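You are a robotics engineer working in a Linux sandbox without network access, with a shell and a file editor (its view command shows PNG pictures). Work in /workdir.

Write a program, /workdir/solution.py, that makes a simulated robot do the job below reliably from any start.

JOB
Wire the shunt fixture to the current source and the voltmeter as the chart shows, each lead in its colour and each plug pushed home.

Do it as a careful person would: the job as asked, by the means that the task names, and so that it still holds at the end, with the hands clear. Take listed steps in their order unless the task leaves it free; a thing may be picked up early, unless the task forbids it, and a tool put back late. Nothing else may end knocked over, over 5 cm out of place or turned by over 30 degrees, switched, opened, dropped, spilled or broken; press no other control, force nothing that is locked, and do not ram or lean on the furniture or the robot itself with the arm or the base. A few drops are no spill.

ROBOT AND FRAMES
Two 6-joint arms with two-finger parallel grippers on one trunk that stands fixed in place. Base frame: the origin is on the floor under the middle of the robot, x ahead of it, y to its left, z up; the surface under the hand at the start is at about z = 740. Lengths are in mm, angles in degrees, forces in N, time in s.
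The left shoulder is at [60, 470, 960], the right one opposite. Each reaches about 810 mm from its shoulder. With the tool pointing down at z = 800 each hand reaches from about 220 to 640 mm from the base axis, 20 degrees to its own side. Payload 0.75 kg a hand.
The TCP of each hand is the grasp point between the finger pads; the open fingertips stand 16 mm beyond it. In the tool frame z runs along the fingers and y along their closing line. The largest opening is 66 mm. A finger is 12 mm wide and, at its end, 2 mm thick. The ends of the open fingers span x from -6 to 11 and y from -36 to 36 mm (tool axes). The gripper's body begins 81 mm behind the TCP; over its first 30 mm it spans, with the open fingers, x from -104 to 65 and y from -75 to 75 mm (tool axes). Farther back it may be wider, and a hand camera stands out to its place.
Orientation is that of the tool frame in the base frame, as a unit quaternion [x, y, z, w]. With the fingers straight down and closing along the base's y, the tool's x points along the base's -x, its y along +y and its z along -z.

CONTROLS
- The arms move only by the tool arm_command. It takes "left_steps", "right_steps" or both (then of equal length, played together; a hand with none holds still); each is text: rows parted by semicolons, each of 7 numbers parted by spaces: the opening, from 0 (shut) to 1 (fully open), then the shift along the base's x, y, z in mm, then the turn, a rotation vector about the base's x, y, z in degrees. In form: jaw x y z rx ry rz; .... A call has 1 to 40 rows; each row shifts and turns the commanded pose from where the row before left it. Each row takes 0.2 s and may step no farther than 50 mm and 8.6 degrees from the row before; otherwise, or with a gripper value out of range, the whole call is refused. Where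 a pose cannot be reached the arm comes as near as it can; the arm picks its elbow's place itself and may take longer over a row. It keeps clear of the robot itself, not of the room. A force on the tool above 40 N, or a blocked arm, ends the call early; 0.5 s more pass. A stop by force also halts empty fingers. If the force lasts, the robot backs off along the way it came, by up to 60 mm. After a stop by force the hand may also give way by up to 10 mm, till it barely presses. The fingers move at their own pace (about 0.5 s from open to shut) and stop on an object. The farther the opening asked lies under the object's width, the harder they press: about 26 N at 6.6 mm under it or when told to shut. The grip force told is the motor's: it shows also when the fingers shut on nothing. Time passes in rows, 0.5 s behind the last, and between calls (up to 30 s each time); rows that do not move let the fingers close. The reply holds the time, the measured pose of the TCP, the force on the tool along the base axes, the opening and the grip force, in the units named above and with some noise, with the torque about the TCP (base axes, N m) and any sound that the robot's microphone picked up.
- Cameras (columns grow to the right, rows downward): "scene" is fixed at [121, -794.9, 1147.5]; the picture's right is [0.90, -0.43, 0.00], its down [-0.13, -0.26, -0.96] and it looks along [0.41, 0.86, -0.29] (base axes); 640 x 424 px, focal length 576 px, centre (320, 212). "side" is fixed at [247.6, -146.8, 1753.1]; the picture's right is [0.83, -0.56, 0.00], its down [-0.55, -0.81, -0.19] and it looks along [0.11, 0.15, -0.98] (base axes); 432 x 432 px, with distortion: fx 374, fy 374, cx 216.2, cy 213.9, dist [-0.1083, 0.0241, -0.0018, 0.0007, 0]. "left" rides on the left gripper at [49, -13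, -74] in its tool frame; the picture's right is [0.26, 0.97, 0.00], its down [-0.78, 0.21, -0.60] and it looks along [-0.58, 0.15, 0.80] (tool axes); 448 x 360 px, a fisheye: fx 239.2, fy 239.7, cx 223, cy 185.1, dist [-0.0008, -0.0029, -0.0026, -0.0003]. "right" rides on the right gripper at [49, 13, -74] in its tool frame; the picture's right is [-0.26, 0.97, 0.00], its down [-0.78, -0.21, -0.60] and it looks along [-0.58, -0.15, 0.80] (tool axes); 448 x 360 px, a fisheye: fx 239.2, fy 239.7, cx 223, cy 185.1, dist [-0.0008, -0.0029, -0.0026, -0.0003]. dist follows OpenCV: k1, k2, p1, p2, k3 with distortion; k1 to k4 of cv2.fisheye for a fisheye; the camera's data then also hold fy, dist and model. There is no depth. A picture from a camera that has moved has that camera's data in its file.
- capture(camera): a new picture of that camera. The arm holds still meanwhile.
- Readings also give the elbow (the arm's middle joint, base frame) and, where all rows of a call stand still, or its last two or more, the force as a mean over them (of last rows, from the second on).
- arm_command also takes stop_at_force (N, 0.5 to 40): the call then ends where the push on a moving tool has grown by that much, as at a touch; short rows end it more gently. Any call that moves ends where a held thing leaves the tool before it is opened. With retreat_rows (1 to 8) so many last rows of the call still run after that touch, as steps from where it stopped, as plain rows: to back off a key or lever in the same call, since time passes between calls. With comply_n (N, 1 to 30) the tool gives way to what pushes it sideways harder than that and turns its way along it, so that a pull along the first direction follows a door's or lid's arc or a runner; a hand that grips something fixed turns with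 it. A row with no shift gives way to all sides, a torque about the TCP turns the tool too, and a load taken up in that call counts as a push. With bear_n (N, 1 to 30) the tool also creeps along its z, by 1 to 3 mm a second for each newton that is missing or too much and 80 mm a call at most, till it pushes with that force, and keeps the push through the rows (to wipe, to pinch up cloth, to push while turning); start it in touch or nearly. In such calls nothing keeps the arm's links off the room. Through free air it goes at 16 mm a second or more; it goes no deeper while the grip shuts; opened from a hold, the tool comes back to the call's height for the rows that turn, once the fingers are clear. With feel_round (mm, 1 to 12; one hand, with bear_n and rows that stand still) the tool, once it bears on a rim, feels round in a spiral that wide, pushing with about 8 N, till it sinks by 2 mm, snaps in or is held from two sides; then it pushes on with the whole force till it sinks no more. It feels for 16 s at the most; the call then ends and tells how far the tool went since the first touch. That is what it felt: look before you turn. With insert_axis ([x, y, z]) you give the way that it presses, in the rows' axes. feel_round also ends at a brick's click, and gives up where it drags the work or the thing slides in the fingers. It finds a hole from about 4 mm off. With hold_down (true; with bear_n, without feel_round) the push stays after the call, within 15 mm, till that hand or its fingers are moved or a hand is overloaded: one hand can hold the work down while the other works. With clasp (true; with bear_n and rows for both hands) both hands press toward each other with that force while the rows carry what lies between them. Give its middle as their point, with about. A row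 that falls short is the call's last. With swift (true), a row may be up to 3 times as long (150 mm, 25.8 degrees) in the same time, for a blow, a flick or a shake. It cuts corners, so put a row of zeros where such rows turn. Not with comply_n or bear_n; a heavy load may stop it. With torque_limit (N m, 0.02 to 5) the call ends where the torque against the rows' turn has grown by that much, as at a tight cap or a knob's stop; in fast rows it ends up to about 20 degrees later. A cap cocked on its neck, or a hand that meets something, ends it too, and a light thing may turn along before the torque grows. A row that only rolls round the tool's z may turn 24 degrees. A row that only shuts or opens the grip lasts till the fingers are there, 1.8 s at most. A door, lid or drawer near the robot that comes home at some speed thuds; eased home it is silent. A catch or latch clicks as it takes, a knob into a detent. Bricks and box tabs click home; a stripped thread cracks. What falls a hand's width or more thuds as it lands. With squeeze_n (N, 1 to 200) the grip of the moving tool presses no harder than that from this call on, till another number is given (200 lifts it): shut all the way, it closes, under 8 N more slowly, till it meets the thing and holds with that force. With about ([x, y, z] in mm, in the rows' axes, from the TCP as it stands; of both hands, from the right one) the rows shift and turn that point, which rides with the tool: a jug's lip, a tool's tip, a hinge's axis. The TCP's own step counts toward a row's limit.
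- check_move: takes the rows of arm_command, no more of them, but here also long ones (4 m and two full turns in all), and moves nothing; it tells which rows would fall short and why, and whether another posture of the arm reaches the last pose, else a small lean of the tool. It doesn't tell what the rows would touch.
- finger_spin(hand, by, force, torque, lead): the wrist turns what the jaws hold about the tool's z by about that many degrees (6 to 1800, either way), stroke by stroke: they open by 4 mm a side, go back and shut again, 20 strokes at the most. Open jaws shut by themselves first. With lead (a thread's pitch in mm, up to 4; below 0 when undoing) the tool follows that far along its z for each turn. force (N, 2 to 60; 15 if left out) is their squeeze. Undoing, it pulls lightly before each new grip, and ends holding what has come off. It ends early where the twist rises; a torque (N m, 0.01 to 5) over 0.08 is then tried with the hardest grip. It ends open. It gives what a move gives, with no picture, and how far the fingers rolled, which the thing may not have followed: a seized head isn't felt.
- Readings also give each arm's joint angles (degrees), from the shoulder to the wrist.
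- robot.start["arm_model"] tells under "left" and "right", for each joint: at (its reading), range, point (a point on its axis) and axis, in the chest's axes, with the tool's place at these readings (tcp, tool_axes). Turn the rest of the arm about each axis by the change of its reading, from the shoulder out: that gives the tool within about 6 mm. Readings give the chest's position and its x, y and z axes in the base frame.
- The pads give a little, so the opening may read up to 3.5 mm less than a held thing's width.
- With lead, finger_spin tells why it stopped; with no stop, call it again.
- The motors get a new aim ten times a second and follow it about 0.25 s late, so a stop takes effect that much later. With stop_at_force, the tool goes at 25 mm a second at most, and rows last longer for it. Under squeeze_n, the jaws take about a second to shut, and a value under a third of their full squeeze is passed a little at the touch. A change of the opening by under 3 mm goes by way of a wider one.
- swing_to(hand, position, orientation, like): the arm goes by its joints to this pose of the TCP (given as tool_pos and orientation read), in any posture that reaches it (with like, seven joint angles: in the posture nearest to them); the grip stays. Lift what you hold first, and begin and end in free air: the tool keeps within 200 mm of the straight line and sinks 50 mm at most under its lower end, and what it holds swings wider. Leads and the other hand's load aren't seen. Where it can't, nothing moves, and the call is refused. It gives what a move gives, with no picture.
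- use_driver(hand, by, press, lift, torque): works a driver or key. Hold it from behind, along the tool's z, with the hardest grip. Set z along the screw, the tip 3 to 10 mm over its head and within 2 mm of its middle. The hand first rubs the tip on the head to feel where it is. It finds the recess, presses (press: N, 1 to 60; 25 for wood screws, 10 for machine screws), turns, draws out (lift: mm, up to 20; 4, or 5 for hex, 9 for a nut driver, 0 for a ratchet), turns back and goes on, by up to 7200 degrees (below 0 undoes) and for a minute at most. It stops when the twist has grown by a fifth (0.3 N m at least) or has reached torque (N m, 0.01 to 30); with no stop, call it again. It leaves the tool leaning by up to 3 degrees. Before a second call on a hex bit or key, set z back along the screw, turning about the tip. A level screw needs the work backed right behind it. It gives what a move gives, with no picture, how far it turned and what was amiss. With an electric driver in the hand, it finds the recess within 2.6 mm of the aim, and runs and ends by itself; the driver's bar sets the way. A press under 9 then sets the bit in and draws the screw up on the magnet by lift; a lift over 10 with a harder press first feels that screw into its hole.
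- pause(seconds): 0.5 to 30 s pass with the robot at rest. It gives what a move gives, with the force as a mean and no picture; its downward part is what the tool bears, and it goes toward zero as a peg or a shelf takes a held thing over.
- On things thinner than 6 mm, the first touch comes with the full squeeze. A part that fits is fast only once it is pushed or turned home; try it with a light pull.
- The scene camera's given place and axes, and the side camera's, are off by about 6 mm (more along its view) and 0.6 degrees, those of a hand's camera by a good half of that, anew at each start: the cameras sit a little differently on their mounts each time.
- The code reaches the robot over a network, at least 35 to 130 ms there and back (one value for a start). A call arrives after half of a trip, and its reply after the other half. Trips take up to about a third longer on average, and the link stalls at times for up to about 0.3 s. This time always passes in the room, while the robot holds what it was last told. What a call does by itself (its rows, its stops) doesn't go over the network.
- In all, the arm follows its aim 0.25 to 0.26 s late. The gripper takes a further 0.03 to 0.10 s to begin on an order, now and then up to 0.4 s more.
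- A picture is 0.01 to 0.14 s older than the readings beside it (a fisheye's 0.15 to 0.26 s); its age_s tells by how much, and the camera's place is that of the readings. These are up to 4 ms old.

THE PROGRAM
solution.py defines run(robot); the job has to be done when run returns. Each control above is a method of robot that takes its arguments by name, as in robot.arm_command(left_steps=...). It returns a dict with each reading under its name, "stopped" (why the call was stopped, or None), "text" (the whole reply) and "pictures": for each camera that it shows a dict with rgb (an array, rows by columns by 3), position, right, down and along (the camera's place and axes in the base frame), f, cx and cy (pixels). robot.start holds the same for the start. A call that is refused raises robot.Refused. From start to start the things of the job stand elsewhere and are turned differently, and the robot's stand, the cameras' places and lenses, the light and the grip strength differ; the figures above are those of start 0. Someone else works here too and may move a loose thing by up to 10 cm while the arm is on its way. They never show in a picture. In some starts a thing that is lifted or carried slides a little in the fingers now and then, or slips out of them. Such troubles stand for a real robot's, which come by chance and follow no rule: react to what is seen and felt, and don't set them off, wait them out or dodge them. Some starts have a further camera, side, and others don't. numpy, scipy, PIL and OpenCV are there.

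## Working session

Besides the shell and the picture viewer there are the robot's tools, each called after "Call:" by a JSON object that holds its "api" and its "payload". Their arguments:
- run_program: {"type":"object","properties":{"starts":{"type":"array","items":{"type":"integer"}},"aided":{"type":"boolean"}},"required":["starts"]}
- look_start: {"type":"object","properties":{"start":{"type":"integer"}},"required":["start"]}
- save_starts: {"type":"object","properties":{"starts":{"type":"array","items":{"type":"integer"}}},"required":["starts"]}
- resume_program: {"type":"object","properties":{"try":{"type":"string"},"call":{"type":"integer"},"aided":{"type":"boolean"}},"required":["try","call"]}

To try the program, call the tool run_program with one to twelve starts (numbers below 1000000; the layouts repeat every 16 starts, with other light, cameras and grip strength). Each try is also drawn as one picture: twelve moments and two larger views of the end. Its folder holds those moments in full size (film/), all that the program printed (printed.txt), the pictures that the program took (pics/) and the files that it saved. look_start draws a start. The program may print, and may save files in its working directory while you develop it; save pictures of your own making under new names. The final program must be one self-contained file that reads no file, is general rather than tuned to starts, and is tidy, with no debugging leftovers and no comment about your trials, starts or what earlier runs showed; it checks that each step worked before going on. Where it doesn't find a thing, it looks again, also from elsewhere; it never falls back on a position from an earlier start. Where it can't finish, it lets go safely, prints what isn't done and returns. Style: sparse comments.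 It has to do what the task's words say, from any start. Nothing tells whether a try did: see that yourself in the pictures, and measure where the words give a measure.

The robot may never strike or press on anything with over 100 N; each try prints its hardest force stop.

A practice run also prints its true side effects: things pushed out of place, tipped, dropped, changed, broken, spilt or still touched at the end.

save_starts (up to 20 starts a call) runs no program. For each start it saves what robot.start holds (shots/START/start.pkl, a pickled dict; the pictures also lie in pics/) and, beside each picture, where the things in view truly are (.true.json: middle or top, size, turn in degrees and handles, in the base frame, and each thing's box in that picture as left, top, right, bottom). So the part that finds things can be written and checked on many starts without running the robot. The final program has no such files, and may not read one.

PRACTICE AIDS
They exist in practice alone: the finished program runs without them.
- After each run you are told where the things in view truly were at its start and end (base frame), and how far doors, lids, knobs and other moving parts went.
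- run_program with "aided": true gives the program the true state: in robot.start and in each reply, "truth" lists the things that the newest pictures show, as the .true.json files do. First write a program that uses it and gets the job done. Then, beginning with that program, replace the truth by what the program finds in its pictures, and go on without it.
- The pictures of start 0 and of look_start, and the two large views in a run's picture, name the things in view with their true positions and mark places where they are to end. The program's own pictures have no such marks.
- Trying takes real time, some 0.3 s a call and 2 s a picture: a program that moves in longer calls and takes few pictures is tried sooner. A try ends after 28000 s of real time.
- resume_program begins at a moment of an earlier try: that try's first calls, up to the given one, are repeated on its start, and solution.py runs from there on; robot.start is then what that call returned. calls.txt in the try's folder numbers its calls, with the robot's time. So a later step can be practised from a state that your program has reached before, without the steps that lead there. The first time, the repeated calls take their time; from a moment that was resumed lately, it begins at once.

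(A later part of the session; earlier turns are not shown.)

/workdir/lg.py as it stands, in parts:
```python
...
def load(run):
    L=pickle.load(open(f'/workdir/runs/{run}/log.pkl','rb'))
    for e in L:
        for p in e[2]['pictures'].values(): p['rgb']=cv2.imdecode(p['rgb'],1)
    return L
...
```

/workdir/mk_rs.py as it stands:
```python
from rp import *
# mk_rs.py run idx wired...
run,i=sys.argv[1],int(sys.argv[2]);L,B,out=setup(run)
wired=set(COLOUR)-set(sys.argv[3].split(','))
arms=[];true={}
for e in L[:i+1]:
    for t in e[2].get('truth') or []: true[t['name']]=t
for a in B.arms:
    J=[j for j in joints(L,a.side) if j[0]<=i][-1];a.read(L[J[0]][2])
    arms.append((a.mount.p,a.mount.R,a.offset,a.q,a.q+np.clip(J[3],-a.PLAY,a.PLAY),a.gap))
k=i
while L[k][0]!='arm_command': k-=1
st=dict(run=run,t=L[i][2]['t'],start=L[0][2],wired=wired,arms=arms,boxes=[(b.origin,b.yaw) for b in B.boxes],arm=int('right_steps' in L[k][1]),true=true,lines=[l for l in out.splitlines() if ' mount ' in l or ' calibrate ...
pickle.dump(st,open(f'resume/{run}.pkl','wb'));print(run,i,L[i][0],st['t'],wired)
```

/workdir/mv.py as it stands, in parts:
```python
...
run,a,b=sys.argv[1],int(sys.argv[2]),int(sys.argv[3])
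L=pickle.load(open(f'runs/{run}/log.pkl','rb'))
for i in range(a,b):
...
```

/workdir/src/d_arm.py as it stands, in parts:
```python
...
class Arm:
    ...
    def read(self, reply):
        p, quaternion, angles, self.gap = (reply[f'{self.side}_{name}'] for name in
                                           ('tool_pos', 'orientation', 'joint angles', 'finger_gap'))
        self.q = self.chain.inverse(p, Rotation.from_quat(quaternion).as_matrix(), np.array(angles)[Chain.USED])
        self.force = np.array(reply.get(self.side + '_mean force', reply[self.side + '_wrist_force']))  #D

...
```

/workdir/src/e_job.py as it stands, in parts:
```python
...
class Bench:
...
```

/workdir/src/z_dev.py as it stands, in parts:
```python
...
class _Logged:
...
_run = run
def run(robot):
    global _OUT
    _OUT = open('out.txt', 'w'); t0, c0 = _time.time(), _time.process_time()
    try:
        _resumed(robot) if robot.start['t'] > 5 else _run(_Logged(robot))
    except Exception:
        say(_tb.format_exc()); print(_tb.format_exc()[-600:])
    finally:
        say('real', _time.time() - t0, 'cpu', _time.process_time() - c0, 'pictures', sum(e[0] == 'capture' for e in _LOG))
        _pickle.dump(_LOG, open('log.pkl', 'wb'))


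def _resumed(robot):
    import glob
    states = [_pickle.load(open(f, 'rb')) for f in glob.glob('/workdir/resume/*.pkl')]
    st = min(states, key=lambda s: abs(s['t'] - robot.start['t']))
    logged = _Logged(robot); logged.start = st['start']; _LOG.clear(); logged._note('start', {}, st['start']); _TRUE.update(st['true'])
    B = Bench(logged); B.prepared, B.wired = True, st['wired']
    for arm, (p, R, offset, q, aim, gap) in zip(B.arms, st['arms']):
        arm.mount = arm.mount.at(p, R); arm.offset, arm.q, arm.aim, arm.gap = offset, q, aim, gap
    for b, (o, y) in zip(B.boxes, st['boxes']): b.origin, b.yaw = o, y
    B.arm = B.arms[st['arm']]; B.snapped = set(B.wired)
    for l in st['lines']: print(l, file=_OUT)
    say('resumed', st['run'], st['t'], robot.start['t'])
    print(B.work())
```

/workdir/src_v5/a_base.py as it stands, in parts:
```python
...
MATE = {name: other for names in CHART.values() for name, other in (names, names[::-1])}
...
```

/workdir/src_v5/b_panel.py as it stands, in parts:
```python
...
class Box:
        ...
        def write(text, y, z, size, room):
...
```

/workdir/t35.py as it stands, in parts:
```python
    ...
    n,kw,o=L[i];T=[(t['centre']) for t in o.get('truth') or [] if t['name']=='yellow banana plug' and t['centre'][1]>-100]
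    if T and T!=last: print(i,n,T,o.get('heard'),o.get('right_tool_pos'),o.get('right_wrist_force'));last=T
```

```bash
cd /workdir; rm -rf resume mk_rs.py; python3 - <<'E'
import pickle,glob
s=open('/workdir/src/z_dev.py').read()
s=s[:s.index('\n\ndef _resumed')].replace("_resumed(robot) if robot.start['t'] > 5 else _run(_Logged(robot))","_force(robot); _run(_Logged(robot))")
P=[]
for k in (0,3,8):
    d=sorted(glob.glob(f'/workdir/runs/01[0-3]_start{k}'))[-1];o=pickle.load(open(d+'/log.pkl','rb'))[0][2];P.append(list(o['left_tool_pos'])+list(o['right_tool_pos']))
s+='''

_FORCED = %r


def _force(robot):
    here = np.r_[robot.start['left_tool_pos'], robot.start['right_tool_pos']]
    if not any(np.abs(here - p).max() < .6 for p in _FORCED): return
    loose = Bench.loose_plugs
    def hide(self):
        plugs = loose(self)
        return {n: x for n, x in plugs.items() if not (MATE[n] in self.wired and not self.fished[n])}
    Bench.loose_plugs = hide
'''%P
open('/workdir/src/z_dev.py','w').write(s);print(P)
E
python3 build.py; grep -n "def work" -A32 src/e_job.py; grep -n "def wire_next" -A26 src/e_job.py
```

```text
[[334.5, 112.2, 993.2, 328.8, -127.3, 993.8], [261.1, 125.2, 1086.1, 307.5, -174.2, 1115.5], [317.5, 153.5, 1050.9, 269.1, -102.4, 1076.5]]
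1637 lines
739:    def work(self):
740-        """Wire and check everything; give the sockets that are not done."""
741-        most, fruitless = 0, 0
742-        while fruitless < 14:
743-            most, fruitless = (len(self.wired), 0) if len(self.wired) > most else (most, fruitless + 1)
744-            try:
745-                if not self.prepared:
746-                    self.prepare()
747-                elif len(self.wired) < len(COLOUR):
748-                    self.checked.clear()
749-                    self.wire_next()
750-                else:
751-                    self.check_all()
752-                    say('DONE')  #D
753-                    break
754-            except Setback as setback:
755-                print('Trying again:', setback)
756-                say('SETBACK', setback)  #D
757-                self.recover()
758-        for arm in self.arms:
759-            with contextlib.suppress(Setback):
760-                self.park(arm)
761-        return [name for name in COLOUR if name not in (self.checked if len(self.wired) == len(COLOUR) else self.wired)]
762-
763-
764-def run(robot):
765-    missing = Bench(robot).work()
766-    print('Not done: ' + ', '.join(f'the {COLOUR[name]} plug in {name}' for name in missing) if missing
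767-          else 'All eight plugs are home.')
711:    def wire_next(self):
712-        plugs = self.loose_plugs()
713-        for name in (MATE[other] for other in sorted(self.wired) if MATE[other] not in self.wired):
714-            stranded = name not in plugs or not any(self.stance(arm, plugs[name]) for arm in self.arms)
715-            if (stranded or self.attempts[name] > 3 * self.fished[name] + 2) and (self.fished[name] < 3 or len(plugs) < 2):
716-                self.socket = name
717-                return self.fish(name)
718-        name, picker, setter = self.choose(plugs)
719-        plug, self.socket = plugs[name], name
720-        say('=====', name, plug, picker.side, setter.side)  #D
721-        self.attempts[name] += 1
722-        for _ in range(5):
723-            if not self.pick(picker, plug, COLOUR[name]):
724-                plug = self.put_down(plug)
725-            elif picker is setter:
726-                return self.plug_in(name)
727-            else:
728-                plug, picker = self.free_spot(plug, picker, setter), setter
729-                self.lay(plug)
730-        raise Setback(f'the {COLOUR[name]} plug cannot be got free')
731-
732-    def check_all(self):
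733-        """Go along the sockets until every plug is found home with none touched since."""
734-        while unchecked := self.wired - self.checked:
735-            name = min(unchecked, key=lambda name: self.home(name)[1])
736-            self.secure(name)
737-            self.checked.add(name)
```

```bash
cd /workdir && ls && wc -l src/* && cat build.py && ls runs | tail -20
```

```text
__pycache__
base.py
build.py
bx.py
cal.pkl
ctl.py
ds10.pkl
ds12.pkl
e1.py
e2.py
e3.py
e4.py
e5.py
e6.py
e7.py
e8.py
ed.py
fing.py
fing2.py
fit1.py
g.pkl
geo.py
hov.pkl
ih.pkl
jan.py
kid.py
kin.py
lg.py
mk_ds.py
mk_ih.py
mont.py
mv.py
ob3.pkl
obs.pkl
obs2.pkl
off.py
out.txt
pics
plot.py
plugfit.py
prof
rp.py
runs
sheet.py
shm.py
shots
shw.py
sil.pkl
sm.sh
solution.py
src
src_v1
src_v2
src_v3
src_v4
src_v5
st.py
start0
t1.py
t10.py
t11.py
t12.py
t12.txt
t13.py
t14.py
t15.py
t16.py
t17.py
t18.py
t18.txt
t19.py
t2.py
t20.py
t20.txt
t21.py
t22.py
t23.py
t24.py
t25.py
t26.py
t27.py
t28.py
t29.py
t3.py
t30.py
t31.py
t32.py
t33.py
t34.py
t35.py
t36.py
t37.py
t38.py
t39.py
t4.py
t40.py
t41.py
t42.py
t43.py
t44.pkl
t44.py
t44.txt
t45.py
t46.py
t47.py
t48.py
t49.py
t5.py
t50.py
t51.py
t6.py
t7.py
t8.py
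t9.py
tau.pkl
tmpl.py
tr.py
v
vis0.py
vs.pkl
vs2.pkl
vs3.pkl
vs4.pkl
  169 src/a_base.py
  172 src/b_panel.py
  268 src/c_plug.py
  170 src/d_arm.py
  767 src/e_job.py
   91 src/z_dev.py
 1637 total
import sys,glob,re
final='final' in sys.argv
s=''.join(open(f).read() for f in sorted(glob.glob('/workdir/src/*.py')) if not(final and 'z_dev' in f))
if final: s=''.join(l for l in s.splitlines(True) if not l.rstrip().endswith('#D'))
open('/workdir/solution.py','w').write(s);compile(s,'solution.py','exec');print(len(s.splitlines()),'lines')
012_start9
013_start19
013_start20
013_start21
013_start22
013_start23
013_start24
013_start39
013_start9
014_start18
014_start20
014_start21
014_start22
014_start23
014_start25
014_start26
014_start38
014_start39
014_start9
015_start38
```

```bash
cd /workdir && cat src/e_job.py
```

```text
LEAN = tool_axes(18)
GRASP = np.array([4., 0, -11.8, 0, 0])
HAND = np.vstack(finger_solids(26, 1) + finger_solids(26, -1)
                 + [lattice(np.linspace(-104, 65, 22), np.linspace(-75, 75, 16), [-81])])
FINGERTIPS = np.vstack([lattice(np.linspace(-1.2 - .36 * d, 8.4 + .2 * d, 4), np.linspace(-1, 1, 9) * (13.4 + .42 * d),
                                [FINGER_END - d]) for d in range(0, 55, 6)])
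LYING, CARRIED = TABLE + RADIUS, TABLE + 62
BODY_GAP, LEAD_GAP, CABLE_GAP = (9, 13), (1.2, 13), (1.2, 4.5)
# Rolls of the hand to try: the largest roll, and the room to keep (arm's slack, joints' range, gap to the boxes).
ROOMY, FAIR, SCANT = (24, 8, 4), (14, 8, 4), (8, 8, 4)
TABLE_ROLLS, SOCKET_ROLLS = ((6, ROOMY), (12, FAIR)), ((10, ROOMY), (22, FAIR), (26, SCANT))
TIGHT_ROLLS = (26, (14, 6, 2)), (26, (8, 4, -2))
# Stages of a push: the depth that the pin is aimed at, and the force that is added.
PUSH = ((4, 1), (8, 4.5), (12, 7.5), (14, 9.5), (14, 11), (14, 12.5), (14, 14), (14, 16))


def hand_pose(centre, yaw, roll, held):
    """The tool's pose that puts a plug level at centre; held is the plug's x as seen from the upright hand."""
    R = turn(UP * yaw) @ turn([roll, 0, 0]) @ turn([0, held[4], 0]) @ turn(UP * -held[3])
    return centre - R @ held[:3], R @ LEAN


def table_grasp(roll, across=0., opening=22., pitch=0.):
    """The grasp of a place on the table that just sets the lower fingertip down."""
    lower = opening / 2 + 2.4 - np.sign(roll) * across
    return np.array([0, across, GRASP[2] - lower * abs(np.sin(np.radians(roll))), 0, -pitch])


def behind(plug, distance):
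    return plug - distance * np.r_[heading(*plug[3:]), 0, 0]


def cable_between(a, b):
    """Roughly where the cable between two plugs runs, as seen from above."""
    t = np.linspace(0, 1, 60)[:, None]
    weights = [1, 3, 3, 1] * t ** np.arange(4) * (1 - t) ** np.arange(4)[::-1]
    for bow in range(60, 330, 5):
        path = weights @ np.array([behind(a, NECK), behind(a, bow), behind(b, bow), behind(b, NECK)])[:, :2]
        if np.linalg.norm(np.diff(path, axis=0), axis=1).sum() > CABLE_LENGTH:
            break
    return path


class Bench:
    def __init__(self, robot):
        self.arms = [Arm(robot, side) for side in ('left', 'right')]
        self.boxes = instruments()
        self.box_of = {name: box for box in self.boxes for name in box.sockets}
        self.wired, self.snapped, self.checked, self.bad_grasps, self.maps = set(), set(), set(), [], []
        self.attempts, self.snags, self.fished, self.reseats = (collections.Counter() for _ in range(4))
        self.arm, self.socket, self.held, self.outline, self.prepared = self.arms[0], None, None, 0., False

    # Getting about

    def use(self, arm):
        """Park the other arm."""
        if self.arm is not arm:
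            self.park(self.arm)
            self.arm = arm

    @staticmethod
    def rise(arm, height):
        p, R = arm.pose
        if p[2] < height - 5:
            arm.move(np.r_[p[:2], height], R)

    @property
    def front(self):
        """The x of the nearest corner of any instrument."""
        return min(box.solid()[:, 0].min() for box in self.boxes) if self.prepared else 460.

    def travel(self, arm, p, R, height):
        """Go across the bench at a height, and never sideways close along the instruments."""
        self.rise(arm, height)
        (at, axes), limit = arm.pose, self.front - (26 if self.held is None else TIP + self.held[0] + 44)
        stops = [(np.r_[limit, place[1:]], turned) for place, turned in ((at, axes), (p, R))
                 if abs(p[1] - at[1]) > 20 and place[0] > limit + 3]
        if self.held is not None:
            return self.carry(arm, stops + [(p, R)])
        for stop in stops:
            arm.step(*stop)
        arm.move(p, R)

    def carry(self, arm, stops):
        """Go in short steps, and all the way back if a caught cable drags on the soft arm."""
        way, arm.strain = [arm.pose], np.zeros(6)
        drags = []  #D
        for p, R in stops:
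            at, axes = way[-1]
            twist = turn_of(R @ axes.T)
            count = int(max(np.linalg.norm(p - at) / 25, np.linalg.norm(twist) / 15)) + 1
            for share in np.arange(1, count + 1) / count:
                way.append((at + share * (p - at), turn(share * twist) @ axes))
                arm.step(*way[-1])
                drags.append(round(arm.drag))  #D
                if arm.drag > min(15 + 8 * self.snags[self.socket], 40):
                    say('SNAG', drags)  #D
                    self.snags[self.socket] += 1
                    for pose in way[-2::-1]:
                        arm.step(*pose)
                    raise Setback(f'the {COLOUR[self.socket]} lead is caught on the way')
        say('carry', drags)  #D

    def park(self, arm):
        self.rise(arm, TABLE + 90)
        arm.opening = OPEN
        self.travel(arm, np.array([300, 280 * arm.sign, TABLE + 210]), tool_axes(), TABLE + 90)

    def view(self, arm, p, R):
        self.use(arm)
        self.rise(arm, TABLE + 75)
        arm.opening = OPEN
        self.travel(arm, np.array(p, float), R, TABLE + 75)
        return arm.look()

    def overview(self, x, y):
        arm = self.arm if abs(y) < 70 else self.arms[int(y < 0)]
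        return self.view(arm, [x, y, TABLE + 187], tool_axes(20))

    def fits(self, arm, p, R, room=FAIR):
        return not any(box.holds(p + HAND @ R.T, room[2]) for box in self.boxes) and arm.chain.reaches(p, R, *room[:2])

    def roll_for(self, arm, centre, yaw, held, choices=SOCKET_ROLLS + TIGHT_ROLLS):
        """The least roll that brings a plug there within the arm's reach, or None."""
        for limit, room in choices:
            for roll in sorted(np.arange(-limit, limit + 1, 2.), key=abs):
                if abs(yaw) < 140 and self.fits(arm, *hand_pose(centre, yaw, roll, held), room):
                    return roll
        return None

    def roll_on_table(self, arm, place, pitch=0.):
        return self.roll_for(arm, np.r_[place[:2], LYING], place[3], table_grasp(0, pitch=pitch), TABLE_ROLLS)

    def socket_rolls(self, name):
        """The arms that reach a socket, each with its roll; a tight fit counts only if there is no other."""
        for choices in (SOCKET_ROLLS, TIGHT_ROLLS):
            rolls = {arm: roll for arm in self.arms
                     if (roll := self.roll_for(arm, self.home(name), self.box_of[name].yaw, GRASP, choices)) is not None}
            if rolls:
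                break
        return rolls

    def stance(self, arm, plug):
        """How far behind a lying plug's middle the arm reaches down, and with what roll; or None."""
        for back in (GRASP[0], 8, 21, 35, 50, 65):
            roll = self.roll_on_table(arm, behind(plug, back))
            if roll is not None:
                return back, roll
        return None

    def from_plugs(self, points, names):
        """Places of points as seen from the plugs in these sockets, x counted from just behind their necks."""
        places = [(points - self.home(name)) @ self.box_of[name].axes + [NECK + 8, 0, 0] for name in names]
        return np.reshape(places, (-1, 3)).T

    def blocked(self, p, R, names):
        x, y, z = self.from_plugs(p + FINGERTIPS @ R.T, names)
        return np.any((x > 0) & (np.hypot(y, z) < RADIUS + 1))

    def overhang(self, plug, names):
        """How far a lying plug reaches in under the plugs in these sockets."""
        x, y, _ = self.from_plugs(plug[:3] + np.outer([-BODY, 0, BODY, TIP], heading(plug[3])), names)
        return x[np.abs(y) < 15].max(initial=0)

    def home(self, name):
        box = self.box_of[name]
        return box.socket(name) - SEATED * box.axes[:, 0]

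    # Finding the instruments and the leads

    def prepare(self):
        """Calibrate each hand's camera on its fingers, then the arms on the instruments' fronts."""
        for arm in self.arms:
            self.park(arm)
        for arm in self.arms:
            nominal = arm.mount
            for x, y, pitch in ((290, 60, -30), (300, 150, -22), (330, 0, -35), (290, 60, -15)):
                self.view(arm, [x, y * arm.sign, TABLE + 90], tool_axes(pitch))
                nominal.rgb = arm.mount.rgb
                arm.mount, quality = fit_mount(nominal, arm.gap)
                say('mount', arm.side, arm.mount.p - nominal.p, turn_of(arm.mount.R @ nominal.R.T), quality)  #D
                if quality > .85:
                    break
        sightings, missing = [], list(self.boxes)
        for y in (-150, 0, 150, 75, -75, 225, -225):
            camera = self.overview(320, y)
            seen, match, box = max(((*box.search(camera, (-7, 0, 7), (-6, 0, 6)), box) for box in missing),
                                   key=second)
            say('find', box.title, y, match)  #D
            box.place(camera, seen)
            if match > .8 and all(np.linalg.norm(box.origin - other.origin) > 100 for _, _, other, _ in sightings):
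                sightings.append((self.arm, self.arm.q, box, seen))
                missing.remove(box)
            if not missing:
                break
        else:
            raise Setback('an instrument was not found')
        ordered = sorted(self.boxes, key=lambda box: box.origin[1])
        for arm in self.arms:
            for box in ordered[::-arm.sign][:2]:
                for back, across, height, yaw, roll in ((95, 35, 70, -10, 0), (120, -25, 85, 10, -10)):
                    p = box.origin + box.axes @ [-back, across * arm.sign, height]
                    R = tool_axes(28, box.yaw + yaw * arm.sign, roll * arm.sign)
                    if not self.fits(arm, p, R):
                        continue
                    camera = self.view(arm, p, R)
                    seen, match = box.align(box.relative(camera), 15, 6)
                    if match < .85:
                        seen, match = box.search(camera, box.yaw + np.array([-7, 0, 7]), (-6, 0, 6))
                    say('sighting', box.title, match, seen.p - box.relative(camera).p)  #D
                    if match > .85:
                        sightings.append((arm, arm.q, box, box.align(seen, 30, 10, blurs=[.7])[0]))
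                        misfit = calibrate(self.arms, self.boxes, sightings)
        self.prepared = True
        say('calibrated', misfit, [arm.offset for arm in self.arms], [(box.origin, box.yaw) for box in self.boxes])  #D

    def wired_plugs(self):
        return [solid for name in self.wired for solid in plug_solids(self.home(name), self.box_of[name].axes[:, 0], 12)]

    def sight(self, box, camera):
        """Bring a box's place up to date; give the camera's pose in its frame, or None if it isn't made out."""
        def align():
            return box.align(box.relative(camera.without(self.wired_plugs())), 3, .8, slide=8)

        before, (seen, match) = (box.origin, box.yaw), align()
        match0 = match  #D
        if match < .8:
            box.place(camera, box.search(camera, box.yaw + np.arange(-21, 22, 7), [0])[0])
            seen, match = max((seen, match), align(), key=second)
        box.place(camera, seen)
        say('sight', box.title, round(match0, 2), round(match, 2), box.origin - before[0], round(box.yaw - before[1], 1))  #D
        if match > .72 and np.linalg.norm(box.origin - before[0]) < (130 if match > .78 else 15):
            return camera.at(seen.p, seen.R)
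        box.origin, box.yaw = before
        return None

    def tabletop(self, camera):
        return camera.without([box.solid() for box in self.boxes] + self.wired_plugs())

    def survey(self):
        """Top views of the table from before each instrument and then, as long as more are asked for, from elsewhere."""
        cameras = []
        for box in sorted(self.boxes, key=lambda box: -self.arm.sign * box.origin[1]):
            for x, aside in ((320, 0), (285, 25), (320, -50)):
                cameras.append(self.overview(x, box.origin[1] + aside))
                if self.sight(box, cameras[-1]):
                    break
        yield cameras
        yield [self.overview(270, y) for y in (110, -110)]
        yield [self.view(self.arms[int(y < 0)], [x - 140, y, TABLE + 90], tool_axes(35))
               for x, y, _ in sorted((box.origin for box in self.boxes), key=lambda origin: origin[1])]
        yield [self.overview(330, y) for y in (260, -260)]

    def loose_plugs(self):
        """The plugs still on the table, by the socket that each is to go to."""
        wanted = {colour: [name for name in names if name not in self.wired] for colour, names in CHART.items()}
        found, self.maps = {colour: [] for colour in CHART}, []
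        for cameras in self.survey():
            sides = [box.origin[1] + k * (box.width / 2 + 40) for box in self.boxes for k in (-1, 1)]
            for camera in cameras:
                self.maps.append(TableMap(self.tabletop(camera), (380, 0), (160, 350)))
                for colour in filter(wanted.get, CHART):
                    found[colour] = distinct(found[colour] + [(x, quality - .3 * (not min(sides) < x[1] < max(sides)))
                                                              for x, quality in self.maps[-1].plugs(colour)])
            if all(sum(quality > .55 for _, quality in found[colour]) >= len(wanted[colour]) for colour in CHART):
                break
        say('loose', compare(found, wanted))  #D
        plugs = {}
        for colour, names in wanted.items():
            ends = sorted((x for x, quality in found[colour][:len(names)] if quality > .35), key=lambda x: x[1])
            if len(ends) == 1:
                names = [min(names, key=lambda name: abs(self.home(name)[1] - ends[0][1]))]
            plugs.update(zip(sorted(names, key=lambda name: self.home(name)[1]), ends))
        return plugs

    # Planning

    def choose(self, plugs):
        """The socket to wire next, the arm that picks its plug up and the arm that plugs it in.

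        The order is sought that least buries the plugs still to come under wired plugs and their cables. A lead is
        finished before the next is begun, since lifting a lead from under a loose one throws that one about.
        """
        def travel(name):
            return self.home(name)[1] - plugs[name][1]

        def end(name, wired):
            if name in wired:
                return np.r_[self.home(name), self.box_of[name].yaw, 0]
            pivot = 50 * np.tanh(travel(MATE[name]) / 80) if MATE[name] in wired - self.wired else 0
            return plugs[name] - [0, 0, 0, pivot, 0]

        def of_lead(name, wired):
            return wired & {name, MATE[name]}

        @functools.cache
        def hindrance(name, own, other, others):
            """How much the wired plug other, with its cable, is in the way of a plug."""
            plug = end(name, own)
            cost = 6. * self.blocked(*hand_pose(plug[:3], plug[3], 0, GRASP), [other]) + (self.overhang(plug, [other]) > 0)
            if MATE[other] in others or MATE[other] in plugs:
< truncated lines 302-472 >
...(place, -held[0]) + np.r_[draw, 0, 0], self.wired), 40)
        for end in (p + share * draw + 6 * UP for share in (1, .5)):
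            if self.fits(arm, end, R, SCANT) and not self.blocked(end, R, self.wired):
                self.carry(arm, [(p + 3 * UP, R), (end, R)])
                break
        else:  #D
            say('NOSLIDE')  #D
        self.rise(arm, CARRIED - held[2])
        if arm.gap < LEAD_GAP[0]:
            raise Setback(f'the {colour} lead slipped out')
        if held[0] < BODY:
            cover = overlaid(self.inspect(arm.look(), colour, fresh=True), colour, self.held)
            say('cover', cover, 'TRAPPED' * int(cover > 11))  #D
            if cover > 11 and self.attempts[self.socket] < 3:
                return False
        self.bad_grasps.pop()
        return held[0] < BODY

    def pick(self, arm, plug, colour):
        """Take a lying plug by its body if that is free and in reach, or else by its neck or cable."""
        plug, table = self.hover(arm, plug, colour)
        places = [(behind(plug, back), back, RADIUS, .012 * abs(back - GRASP[0])) for back in (4, 0, 8)]
        places += [(place, 21 + 5 * i, CABLE_RADIUS if i > 1 else NECK_RADII[i], 2 + .05 * i)
                   for i, place in enumerate(table.trace(plug, colour)[:12])]
        return self.take(arm, table, places, colour)

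    def fish(self, name):
        """Follow a lead from its wired end, and draw the other plug into the open by the cable."""
        colour, options = COLOUR[name], []
        start, wish = np.r_[self.home(MATE[name]), self.box_of[MATE[name]].yaw, 0], (90, 130, 60)[self.fished[name] % 3]
        self.fished[name] += 1
        table, path = max(((table, table.trace(start, colour, 74)) for table in self.maps),
                          key=lambda fit: fit[0].painted(fit[1], colour).sum())
        path[:, 3] = path[:, 3] % 360 - 180
        backs = 50 + 5 * np.arange(len(path))[::-1]
        for place, back, paint in list(zip(path, backs, table.painted(path, colour)))[50::2]:
            for arm in self.arms:
                roll = self.roll_on_table(arm, place)
                if roll is not None and paint > .5 and not self.blocked(*hand_pose(place[:3], place[3], roll, GRASP), self.wired):
                    crowd = table.clearance(place, colour, CABLE_RADIUS)[0]
                    options.append((abs(back - wish) / 40 + abs(roll) / 12 + abs(place[3]) / 90 + crowd, arm, place, back))
        if not options:
            raise Setback(f'the {colour} cable cannot be followed')
        _, arm, place, back = min(options, key=first)
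        say('FISH', name, arm.side, place, back)  #D
        table = self.top_view(arm, behind(place, -GRASP[0]))
        path = table.trace(behind(place, -46), colour, doubt=19)[:12]
        self.take(arm, table, [(x, min(back - 25 + 5 * i, 130), CABLE_RADIUS, 0) for i, x in enumerate(path) if back + 5 * i > 60], colour)
        self.put_down()

    def inspect(self, camera, colour, fresh):
        """Bring the plug's place between the fingers up to date; give the camera in the upright hand's frame."""
        arm = self.arm
        if not BODY_GAP[0] < arm.gap < BODY_GAP[1]:
            raise Setback(f'the {colour} plug slipped')
        finder = PlugFinder(camera.at(LEAN @ arm.mount.p, LEAN @ arm.mount.R), colour)
        expected = self.held * [1, 0, 1, 0, 1]
        held, quality = (expected, 0.) if fresh else finder.refine(self.held, expected, (1.5, .5, .7, 1.5, 2))
        say('held', held, round(quality, 2))  #D
        if fresh or quality < .75 * self.outline:
            changes = lattice(np.arange(-8, 8.1), [-.7, 0, .7], np.arange(-2, 2.1), [0], np.arange(-15, 15.1, 3))
            other, self.outline = finder.refine(finder.search(expected, changes), expected, (4, .5, .9, 1.5, 6))
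            say('held fresh', other, round(self.outline, 2))  #D
            if self.outline > quality + .1:
                held, quality = other, self.outline
        if quality > .3:
            self.held = held
        elif fresh or quality < .12:
            raise Setback(f'the {colour} plug cannot be made out in the hand')
        return finder.camera

    def plug_in_hand(self):
        p, R = self.arm.pose
        centre, axis = plug_pose(self.held)
        return p + R @ LEAN.T @ centre, R @ LEAN.T @ axis

    def pin_from(self, mouth, box):
        centre, axis = self.plug_in_hand()
        return (centre + TIP * axis - mouth) @ box.axes

    def let_go(self, opening):
        """Open the fingers and draw them up past the plug."""
        arm, self.held = self.arm, None
        arm.grip(opening)
        p, R = arm.pose
        arm.step(p + R @ LEAN.T @ [0, 0, 20], R)
        self.rise(arm, TABLE + 75)

    def lay(self, spot):
        arm = self.arm
        roll = self.roll_on_table(arm, behind(spot, self.held[0])) or 0.
        p, R = hand_pose(np.r_[behind(spot, self.held[0])[:2], LYING], spot[3], roll, table_grasp(roll, opening=14))
        self.travel(arm, p + (CARRIED - LYING) * UP, R, CARRIED - self.held[2])
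        for height in (28, 12):
            arm.step(p + height * UP, R)
        arm.press(p, R)
        say('lay', spot, roll, arm.pose[0] - p, arm.gap)  #D
        arm.ease_off()
        self.let_go(19)

    def approach(self, name):
        """Bring the pin just before its socket, by sight; give the socket's mouth and the roll, or None if it is off."""
        arm, box, colour = self.arm, self.box_of[name], COLOUR[name]
        mouth, roll = box.socket(name), None
        for count, (distance, height) in enumerate([(85, 15), (28, 0), (12, 0), (4, 0), (4, 0), (4, 0)]):
            if count < 2:
                roll = self.roll_for(arm, self.home(name), box.yaw, self.held)
            if roll is None or not -18 < self.held[4] < 14:
                raise Setback(f'the {colour} plug cannot be brought to {name} in this grasp')
            p, R = hand_pose(mouth - (TIP + distance) * box.axes[:, 0] + height * UP, box.yaw, roll, self.held)
            if count == 0:
                self.travel(arm, np.r_[p[:2], max(p[2], arm.pose[0][2])], R, p[2] - 15)
            elif arm.step(p, R) > 8 and count > 1:
                raise Setback(f'the {colour} lead is caught')
            camera = arm.look()
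            self.inspect(camera, colour, fresh=count == 0)
            camera = camera.without(plug_solids(*self.plug_in_hand(), tail=40) + self.wired_plugs(), 3)
            expected = box.relative(camera.nudged(np.r_[box.socket(name) - mouth, 0, 0, 0]))
            seen, match = box.align(expected, 3, .7, slide=3 * (count == 0))
            if match > .72:
                mouth = camera.p + camera.R @ seen.R.T @ ([0, box.sockets[name], SOCKET_HEIGHT] - seen.p)
            elif count < 2 and match < .55:
                raise Setback(f'socket {name} is not where it was')
            say('approach', distance, 'roll', roll, 'match %.2f' % match, 'miss', self.pin_from(mouth, box), 'mouth', mouth - box.socket(name), truth(name))  #D
            if count > 2 and np.hypot(*self.pin_from(mouth, box)[1:]) < 2.5:
                return mouth, roll
        return None

    def push(self, name, mouth, roll, stages):
        """Press the plug along the socket's axis, giving the soft joints the lead that the force takes up.

        Tell whether the pin went in.
        """
        arm, box = self.arm, self.box_of[name]
        inward, arm.heard = box.axes[:, 0], ''
        self.snapped.discard(name)
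        for depth, force in stages:
            goal = arm.joints(*hand_pose(mouth + (depth - TIP) * inward, box.yaw, roll, self.held))
            jacobian = arm.chain.forward(goal)[2]
            play = np.clip(np.linalg.solve(jacobian, np.r_[inward, 0, 0, 0]) / .02, -1, 1) * arm.PLAY
            give = np.degrees(jacobian[:3].T @ inward) / 1000 / arm.STIFFNESS
            arm.command(goal + play + give * force)
            reached, *aside = self.pin_from(mouth, box)
            missed = depth > 4 and (reached < 5 or np.hypot(*aside) > 5)
            say('push', depth, force, self.pin_from(mouth, box), truth(name), arm.heard)  #D
            if 'snap' in arm.heard or reached > 18 or missed:
                break
        arm.command(arm.q)
        if 'snap' in arm.heard:
            self.snapped.add(name)
        return name in self.snapped or not missed

    def plug_in(self, name):
        arm, box = self.arm, self.box_of[name]
        for _ in range(3):
            aimed = self.approach(name)
            if aimed and self.push(name, *aimed, PUSH[:-2]):
                break
            say('REDO')  #D
            p, R = arm.pose
            arm.move(p - 30 * box.axes[:, 0], R)
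        else:
            raise Setback(f'the pin does not enter socket {name}')
        self.wired.add(name)
        self.reseats[name] = 0
        self.let_go(22)
        self.secure(name)

    def check(self, arm, name):
        """How far a plug stands out of its socket, or None if it is not to be seen there."""
        box = self.box_of[name]
        for aside in (0, 14, -14):
            centre = self.home(name) + box.axes @ [-12 - abs(aside), aside, 48]
            roll = self.roll_for(arm, centre, box.yaw, GRASP)
            seen = roll is not None and self.sight(box, self.view(arm, *hand_pose(centre, box.yaw, roll, GRASP)))
            if seen:
                finder = PlugFinder(seen, COLOUR[name])
                home = np.array([-SEATED, box.sockets[name], SOCKET_HEIGHT, 0, 0])
                x = finder.search(home, lattice(np.arange(-12, 2.1, .5), [-.5, 0, .5], [0], [0], [0]))
                x, quality = finder.refine(x, home, (10, .4, .2, 1, .5))
                say('check', name, x - home, round(quality, 2), truth(name))  #D
                if quality > .3:
                    return home[0] - x[0]
        return None

    def secure(self, name):
        """Make sure that a socket holds its plug and that it is home."""
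        box, rolls = self.box_of[name], self.socket_rolls(name)
        arm = self.arm if self.arm in rolls else min(rolls, key=lambda other: abs(rolls[other]), default=self.arm)
        while True:
            out = self.check(arm, name)
            if out is None:
                self.wired.discard(name)
                raise Setback(f'there is no {COLOUR[name]} plug in socket {name}')
            sure = name in self.snapped or self.reseats[name] > 1
            if (sure and out < 2.3) or (self.reseats[name] and out < 1.2):
                return
            if self.reseats[name] > 4 or not rolls:
                raise Setback(f'the plug in socket {name} does not go home')
            self.reseats[name] += 1
            say('RESEAT', name)  #D
            arm = min(rolls, key=lambda other: abs(rolls[other]) + 6 * (other is not arm))
            if arm is not self.arm:
                out = self.check(arm, name) or out
            self.use(arm)
            self.grasp(arm, *hand_pose(self.home(name) - out * box.axes[:, 0], box.yaw, rolls[arm], GRASP), 22, GRASP[0])
            self.held, self.checked = GRASP, set()
            try:
                self.push(name, box.socket(name), rolls[arm], PUSH[2:])
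            finally:
                self.let_go(22)

    def put_down(self, plug=None, at_free_spot=True):
        """Lay what is held close to where it is, and tell the place; plug is where it lay."""
        arm = self.arm
        p, R = arm.pose
        if p[0] > self.front - 70:
            arm.move(np.r_[self.front - 80, p[1:]], R)
        centre, axis = self.plug_in_hand()
        spot = np.r_[centre[:2], LYING, bearing(axis), 0]
        if at_free_spot:
            spot = self.free_spot(spot if plug is None else plug, arm, arm, spot)
        self.lay(spot)
        return spot

    def recover(self):
        """Lay down what is in the hand, then lift the hand and draw it back from the instruments."""
        arm = self.arm
        for at_free_spot in (True, False):
            if self.held is not None and arm.gap > LEAD_GAP[0] and arm.pose[0][2] > TABLE + 32:
                with contextlib.suppress(Setback):
                    self.put_down(at_free_spot=at_free_spot)
        with contextlib.suppress(Setback):
            if arm.opening < 40:
                self.let_go(max(arm.opening, 19))
        with contextlib.suppress(Setback):
            p, R = arm.pose
            arm.move(np.array([min(p[0], self.front - 70), p[1], max(p[2], TABLE + 100)]), R)

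    def wire_next(self):
        plugs = self.loose_plugs()
        for name in (MATE[other] for other in sorted(self.wired) if MATE[other] not in self.wired):
            stranded = name not in plugs or not any(self.stance(arm, plugs[name]) for arm in self.arms)
            if (stranded or self.attempts[name] > 3 * self.fished[name] + 2) and (self.fished[name] < 3 or len(plugs) < 2):
                self.socket = name
                return self.fish(name)
        name, picker, setter = self.choose(plugs)
        plug, self.socket = plugs[name], name
        say('=====', name, plug, picker.side, setter.side)  #D
        self.attempts[name] += 1
        for _ in range(5):
            if not self.pick(picker, plug, COLOUR[name]):
                plug = self.put_down(plug)
            elif picker is setter:
                return self.plug_in(name)
            else:
                plug, picker = self.free_spot(plug, picker, setter), setter
                self.lay(plug)
        raise Setback(f'the {COLOUR[name]} plug cannot be got free')

    def check_all(self):
        """Go along the sockets until every plug is found home with none touched since."""
        while unchecked := self.wired - self.checked:
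            name = min(unchecked, key=lambda name: self.home(name)[1])
            self.secure(name)
            self.checked.add(name)

    def work(self):
        """Wire and check everything; give the sockets that are not done."""
        most, fruitless = 0, 0
        while fruitless < 14:
            most, fruitless = (len(self.wired), 0) if len(self.wired) > most else (most, fruitless + 1)
            try:
                if not self.prepared:
                    self.prepare()
                elif len(self.wired) < len(COLOUR):
                    self.checked.clear()
                    self.wire_next()
                else:
                    self.check_all()
                    say('DONE')  #D
                    break
            except Setback as setback:
                print('Trying again:', setback)
                say('SETBACK', setback)  #D
                self.recover()
        for arm in self.arms:
            with contextlib.suppress(Setback):
                self.park(arm)
        return [name for name in COLOUR if name not in (self.checked if len(self.wired) == len(COLOUR) else self.wired)]


def run(robot):
    missing = Bench(robot).work()
    print('Not done: ' + ', '.join(f'the {COLOUR[name]} plug in {name}' for name in missing) if missing
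          else 'All eight plugs are home.')
```

```bash
cd /workdir && sed -n 298,476p src/e_job.py
```

```text
            """How much the wired plug other, with its cable, is in the way of a plug."""
            plug = end(name, own)
            cost = 6. * self.blocked(*hand_pose(plug[:3], plug[3], 0, GRASP), [other]) + (self.overhang(plug, [other]) > 0)
            if MATE[other] in others or MATE[other] in plugs:
                path = cable_between(end(other, others), end(MATE[other], others))
                spread = 11 + .12 * np.linalg.norm(path[:, None] - path[[0, -1]], axis=-1).min(1)
                body = plug[:2] + np.outer([-14, 0, 14], heading(plug[3])[:2])
                near = np.exp(-.5 * (np.linalg.norm(path - body[:, None], axis=-1) / spread) ** 2)
                cost += 5 * near.max(1).mean() / len(others)
            return cost

        @functools.cache
        def ways(name, own):
            options, mate = [], MATE[name]
            stances = {arm: self.stance(arm, end(name, own)) for arm in self.arms}
            rolls, cost = self.socket_rolls(name), 0.
            if mate in plugs and mate not in own:
                crosses = 0 < (plugs[mate][1] - plugs[name][1]) / travel(name) < 1
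                cost = 5 * np.exp(-(travel(name) / 60) ** 2) + 2 * crosses
            for picker, setter in itertools.product(self.arms, rolls):
                if stances[picker]:
                    back, roll = stances[picker]
                    effort = min(back - GRASP[0], 17) / 3 + back / 50 + abs(roll) / 24 + (rolls[setter] / 15) ** 2
                    options.append((cost + effort, picker, setter))
            return options

        @functools.cache
        def plan(wired):
            options = []
            for name in sorted(plugs.keys() - wired):
                own = of_lead(name, wired)
                cost = plan(wired | {name})[0] - 100 + sum(hindrance(name, own, other, of_lead(other, wired))
                                                           for other in wired - own)
                cost += 8 * any(MATE[other] in plugs and MATE[other] not in wired for other in wired - own)
                if wired == self.wired:
                    cost += 3 * max(self.attempts[name] - 1, 0)
                options += [(cost + effort + (picker is not setter) * (1 + .35 * len(wired)), name, picker, setter)
                            for effort, picker, setter in ways(name, own)]
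            return min(options, key=first, default=(0, None, None, None))

        _, name, picker, setter = plan(frozenset(self.wired))
        w, text = frozenset(self.wired), []  #D
        while plan(w)[1]:  #D
            c, n, a, b = plan(w); w = w | {n}; text.append('%s(%s%s %.1f)' % (n, a.side[0], b.side[0], c - plan(w)[0] + 100))  #D
        say('plan', *text)  #D
        if name is None:
            raise Setback('no plug is in sight and within reach')
        return name, picker, setter

    def free_spot(self, plug, picker, setter, near=None):
        """A free place on the table, in reach of both arms and of the lead, for the plug that was at plug."""
        table, name = self.maps[0], self.socket
        s, r = table.around(table.shown(plug))
        own = np.where((np.abs(s) < 35) & (np.abs(r) < 10), 1, .6)
        seen = sum(other.seen for other in self.maps)
        taken = sum(other.taken - own * other.paint[COLOUR[name]] for other in self.maps)
        taken = blur(np.where(seen, taken / np.maximum(seen, 1), .1).astype(np.float32), 4)
        footprint, spots = lattice(np.arange(-30, 49, 6.), np.arange(-18, 19, 6.), [0]), []
        facing = 0 if near is None else np.clip(near[3], -30, 30)
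        for x, y, yaw in lattice(np.arange(322, self.front - (72 if self.wired else 50), 8.), np.arange(-240, 241, 6.),
                                 facing + np.array([-15, 0, 15])):
            centre = np.array([x, y, LYING])
            if MATE[name] in self.wired and np.linalg.norm(centre - self.home(MATE[name])) > .75 * CABLE_LENGTH:
                continue
            give, take = (arm.chain.slack(*hand_pose(centre, yaw, roll * arm.sign, GRASP))
                          for arm, roll in ((picker, -8), (setter, 0)))
            if give > 16 and take > 16:
                crowd = sample(taken, (centre - table.corner + footprint @ turn(UP * -yaw))[:, 1::-1]).mean()
                detour = abs(y - self.home(name)[1]) / 250 if near is None else np.hypot((x - near[0]) / 2, y - near[1]) / 22
                spots.append((22 * crowd + detour - min(take, 50) / 50 - x / 200 + abs(yaw - facing) / 100, x, y, yaw))
        for cost, x, y, yaw in sorted(spots):
            spot = np.array([x, y, LYING, yaw, 0])
            if all(self.roll_on_table(arm, behind(spot, GRASP[0])) is not None for arm in (picker, setter)):
                say('spot', spot, round(cost, 2), near)  #D
                return spot
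        raise Setback('there is no place to lay the plug')

    # Handling a plug

    def top_view(self, arm, place):
        """A close look at a place on the table with the hand along it, or None if it is out of reach."""
        stance = self.stance(arm, place)
        if not stance:
            return None
        self.use(arm)
        arm.opening = 40
        p, R = hand_pose(np.r_[behind(place, stance[0])[:2], LYING + 52], place[3], stance[1], table_grasp(0))
        if np.linalg.norm(p - arm.pose[0]) > 25:
            self.travel(arm, p + 28 * UP, R, TABLE + 90)
        arm.move(p, R)
        return TableMap(self.tabletop(arm.look()), place[:2].round(), (90, 90))

    def hover(self, arm, plug, colour):
        """Look closely at a lying plug, if need be from either side too; give its pose and the top view."""
        askew = [0, 35, -35]
        for _ in range(5):
            table = self.top_view(arm, plug + [0, 0, 0, askew[0], 0])
            near = [(np.linalg.norm(x[:2] - plug[:2]) - 40 * quality, x)
                    for x, quality in (table.plugs(colour, [plug]) if table else []) if quality > .42]
            say('hover', plug, askew[0], [np.r_[x, (np.linalg.norm(x[:2] - plug[:2]) - d) / 40].round(2).tolist() for d, x in near])  #D
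            if near:
                plug, before = min(near, key=first)[1], plug
                if np.linalg.norm(plug[:2] - before[:2]) < 14 and heading(plug[3]) @ heading(before[3]) > .95:
                    return plug, table
            elif not (askew := askew[1:]):
                break
        raise Setback(f'the {colour} plug is not where it was, or out of reach')

    def best_grasp(self, arm, table, places, colour):
        """Choose among places on a lead, each given as pose, distance from the plug's middle, radius and cost."""
        options = []
        for place, back, radius, cost in places:
            crowd, left, right = table.clearance(place, colour, radius)
            cost += crowd + sum(1.5 * np.exp(-((place[:2] - bad) ** 2).sum() / 50) for bad in self.bad_grasps)
            cost += (back > BODY) * 3 * (1 - table.painted(place[None], colour)[0])
            options.append((cost, place, back, left, right))
        for cost, place, back, left, right in sorted(options, key=first):
            centre = np.r_[place[:2], max(LYING, place[2] - 4)]
            for pitch in (place[4] - np.clip(place[4], -12, 3), 0):
                roll = self.roll_on_table(arm, place, pitch)
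                if roll is None or cost > 5:
                    continue
                across, raised = (right - left) / 2, place[2] - centre[2]
                held = table_grasp(roll, across, left + right, pitch)
                p, R = hand_pose(centre, place[3], roll, held)
                if not self.blocked(p, R, self.wired):
                    landing = table.landing(place, colour) if back < BODY else None
                    say('grasp', 'cost %.2f' % cost, 'back', back, 'roll', roll, 'room %.1f %.1f' % (left, right), 'pitch %.0f' % pitch, 'landing', landing)  #D
                    wedge = () if landing is None else (across + landing, 2 * RADIUS + max(raised, 0))
                    return place, np.r_[back, 0, held[2] + raised, 0, place[4] - pitch], (p, R, left + right, back, *wedge)
        raise Setback(f'the fingers cannot get at the {colour} lead')

    @staticmethod
    def grasp(arm, p, R, opening, back, aside=0., low=17.):
        """Take hold of a lead, back from its plug's middle.

        Over a plug the fingers come down shut, so that they part the cables overhead. A cable may lie on others, so
        there they come down open, and try higher up if they get nothing.
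        """
        thin, thick = BODY_GAP if back < BODY else LEAD_GAP if back < NECK + 8 else CABLE_GAP
        arm.grip(1 if back < BODY else opening)
        for height in sorted({42, 28, 17, low}, reverse=True):
            arm.step(p + R @ LEAN.T @ [-height / 2, aside, height], R)
        say('over', arm.pose[0] - p - R @ LEAN.T @ [-low / 2, aside, low])  #D
        arm.grip(opening)
        if abs(aside) > 1:
            arm.step(p + R @ LEAN.T @ [-low / 2, 0, low], R)
        arm.press(p - .7 * UP, R)
        high = arm.pose[0][2] - p[2]
        if high > 1.5:
            arm.press(p - (.7 + min(high, 4)) * UP, R)
        high = arm.pose[0][2] - p[2]
        say('down', arm.pose[0] - p, arm.gap)  #D
        arm.ease_off()
        if high > 3.5 and back < BODY:
            raise Setback('something lies in the way of the fingers')
        arm.grip(0)
        say('grip', arm.pose[0] - p, arm.gap)  #D
        for height in (10, 20):
            if back > BODY and arm.gap < thin:
                arm.grip(opening)
                arm.step(p + R @ LEAN.T @ [-height / 2, 0, height], R)
                arm.grip(0)
                say('grip', arm.pose[0] - p, arm.gap)  #D
        if not thin < arm.gap < thick:
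            raise Setback('the fingers did not close on the lead alone')

    def take(self, arm, table, places, colour):
        """Draw a lead out from under what lies over it and lift it; tell whether its plug is in hand, and alone."""
        place, held, grasp = self.best_grasp(arm, table, places, colour)
        self.bad_grasps.append(place[:2])
        self.grasp(arm, *grasp)
        self.held, (p, R) = held, arm.pose
        draw = -min(TIP + held[0] + 6, 60) * heading(place[3])
        draw[0] -= min(self.overhang(behind(place, -held[0]) + np.r_[draw, 0, 0], self.wired), 40)
        for end in (p + share * draw + 6 * UP for share in (1, .5)):
            if self.fits(arm, end, R, SCANT) and not self.blocked(end, R, self.wired):
                self.carry(arm, [(p + 3 * UP, R), (end, R)])
                break
```

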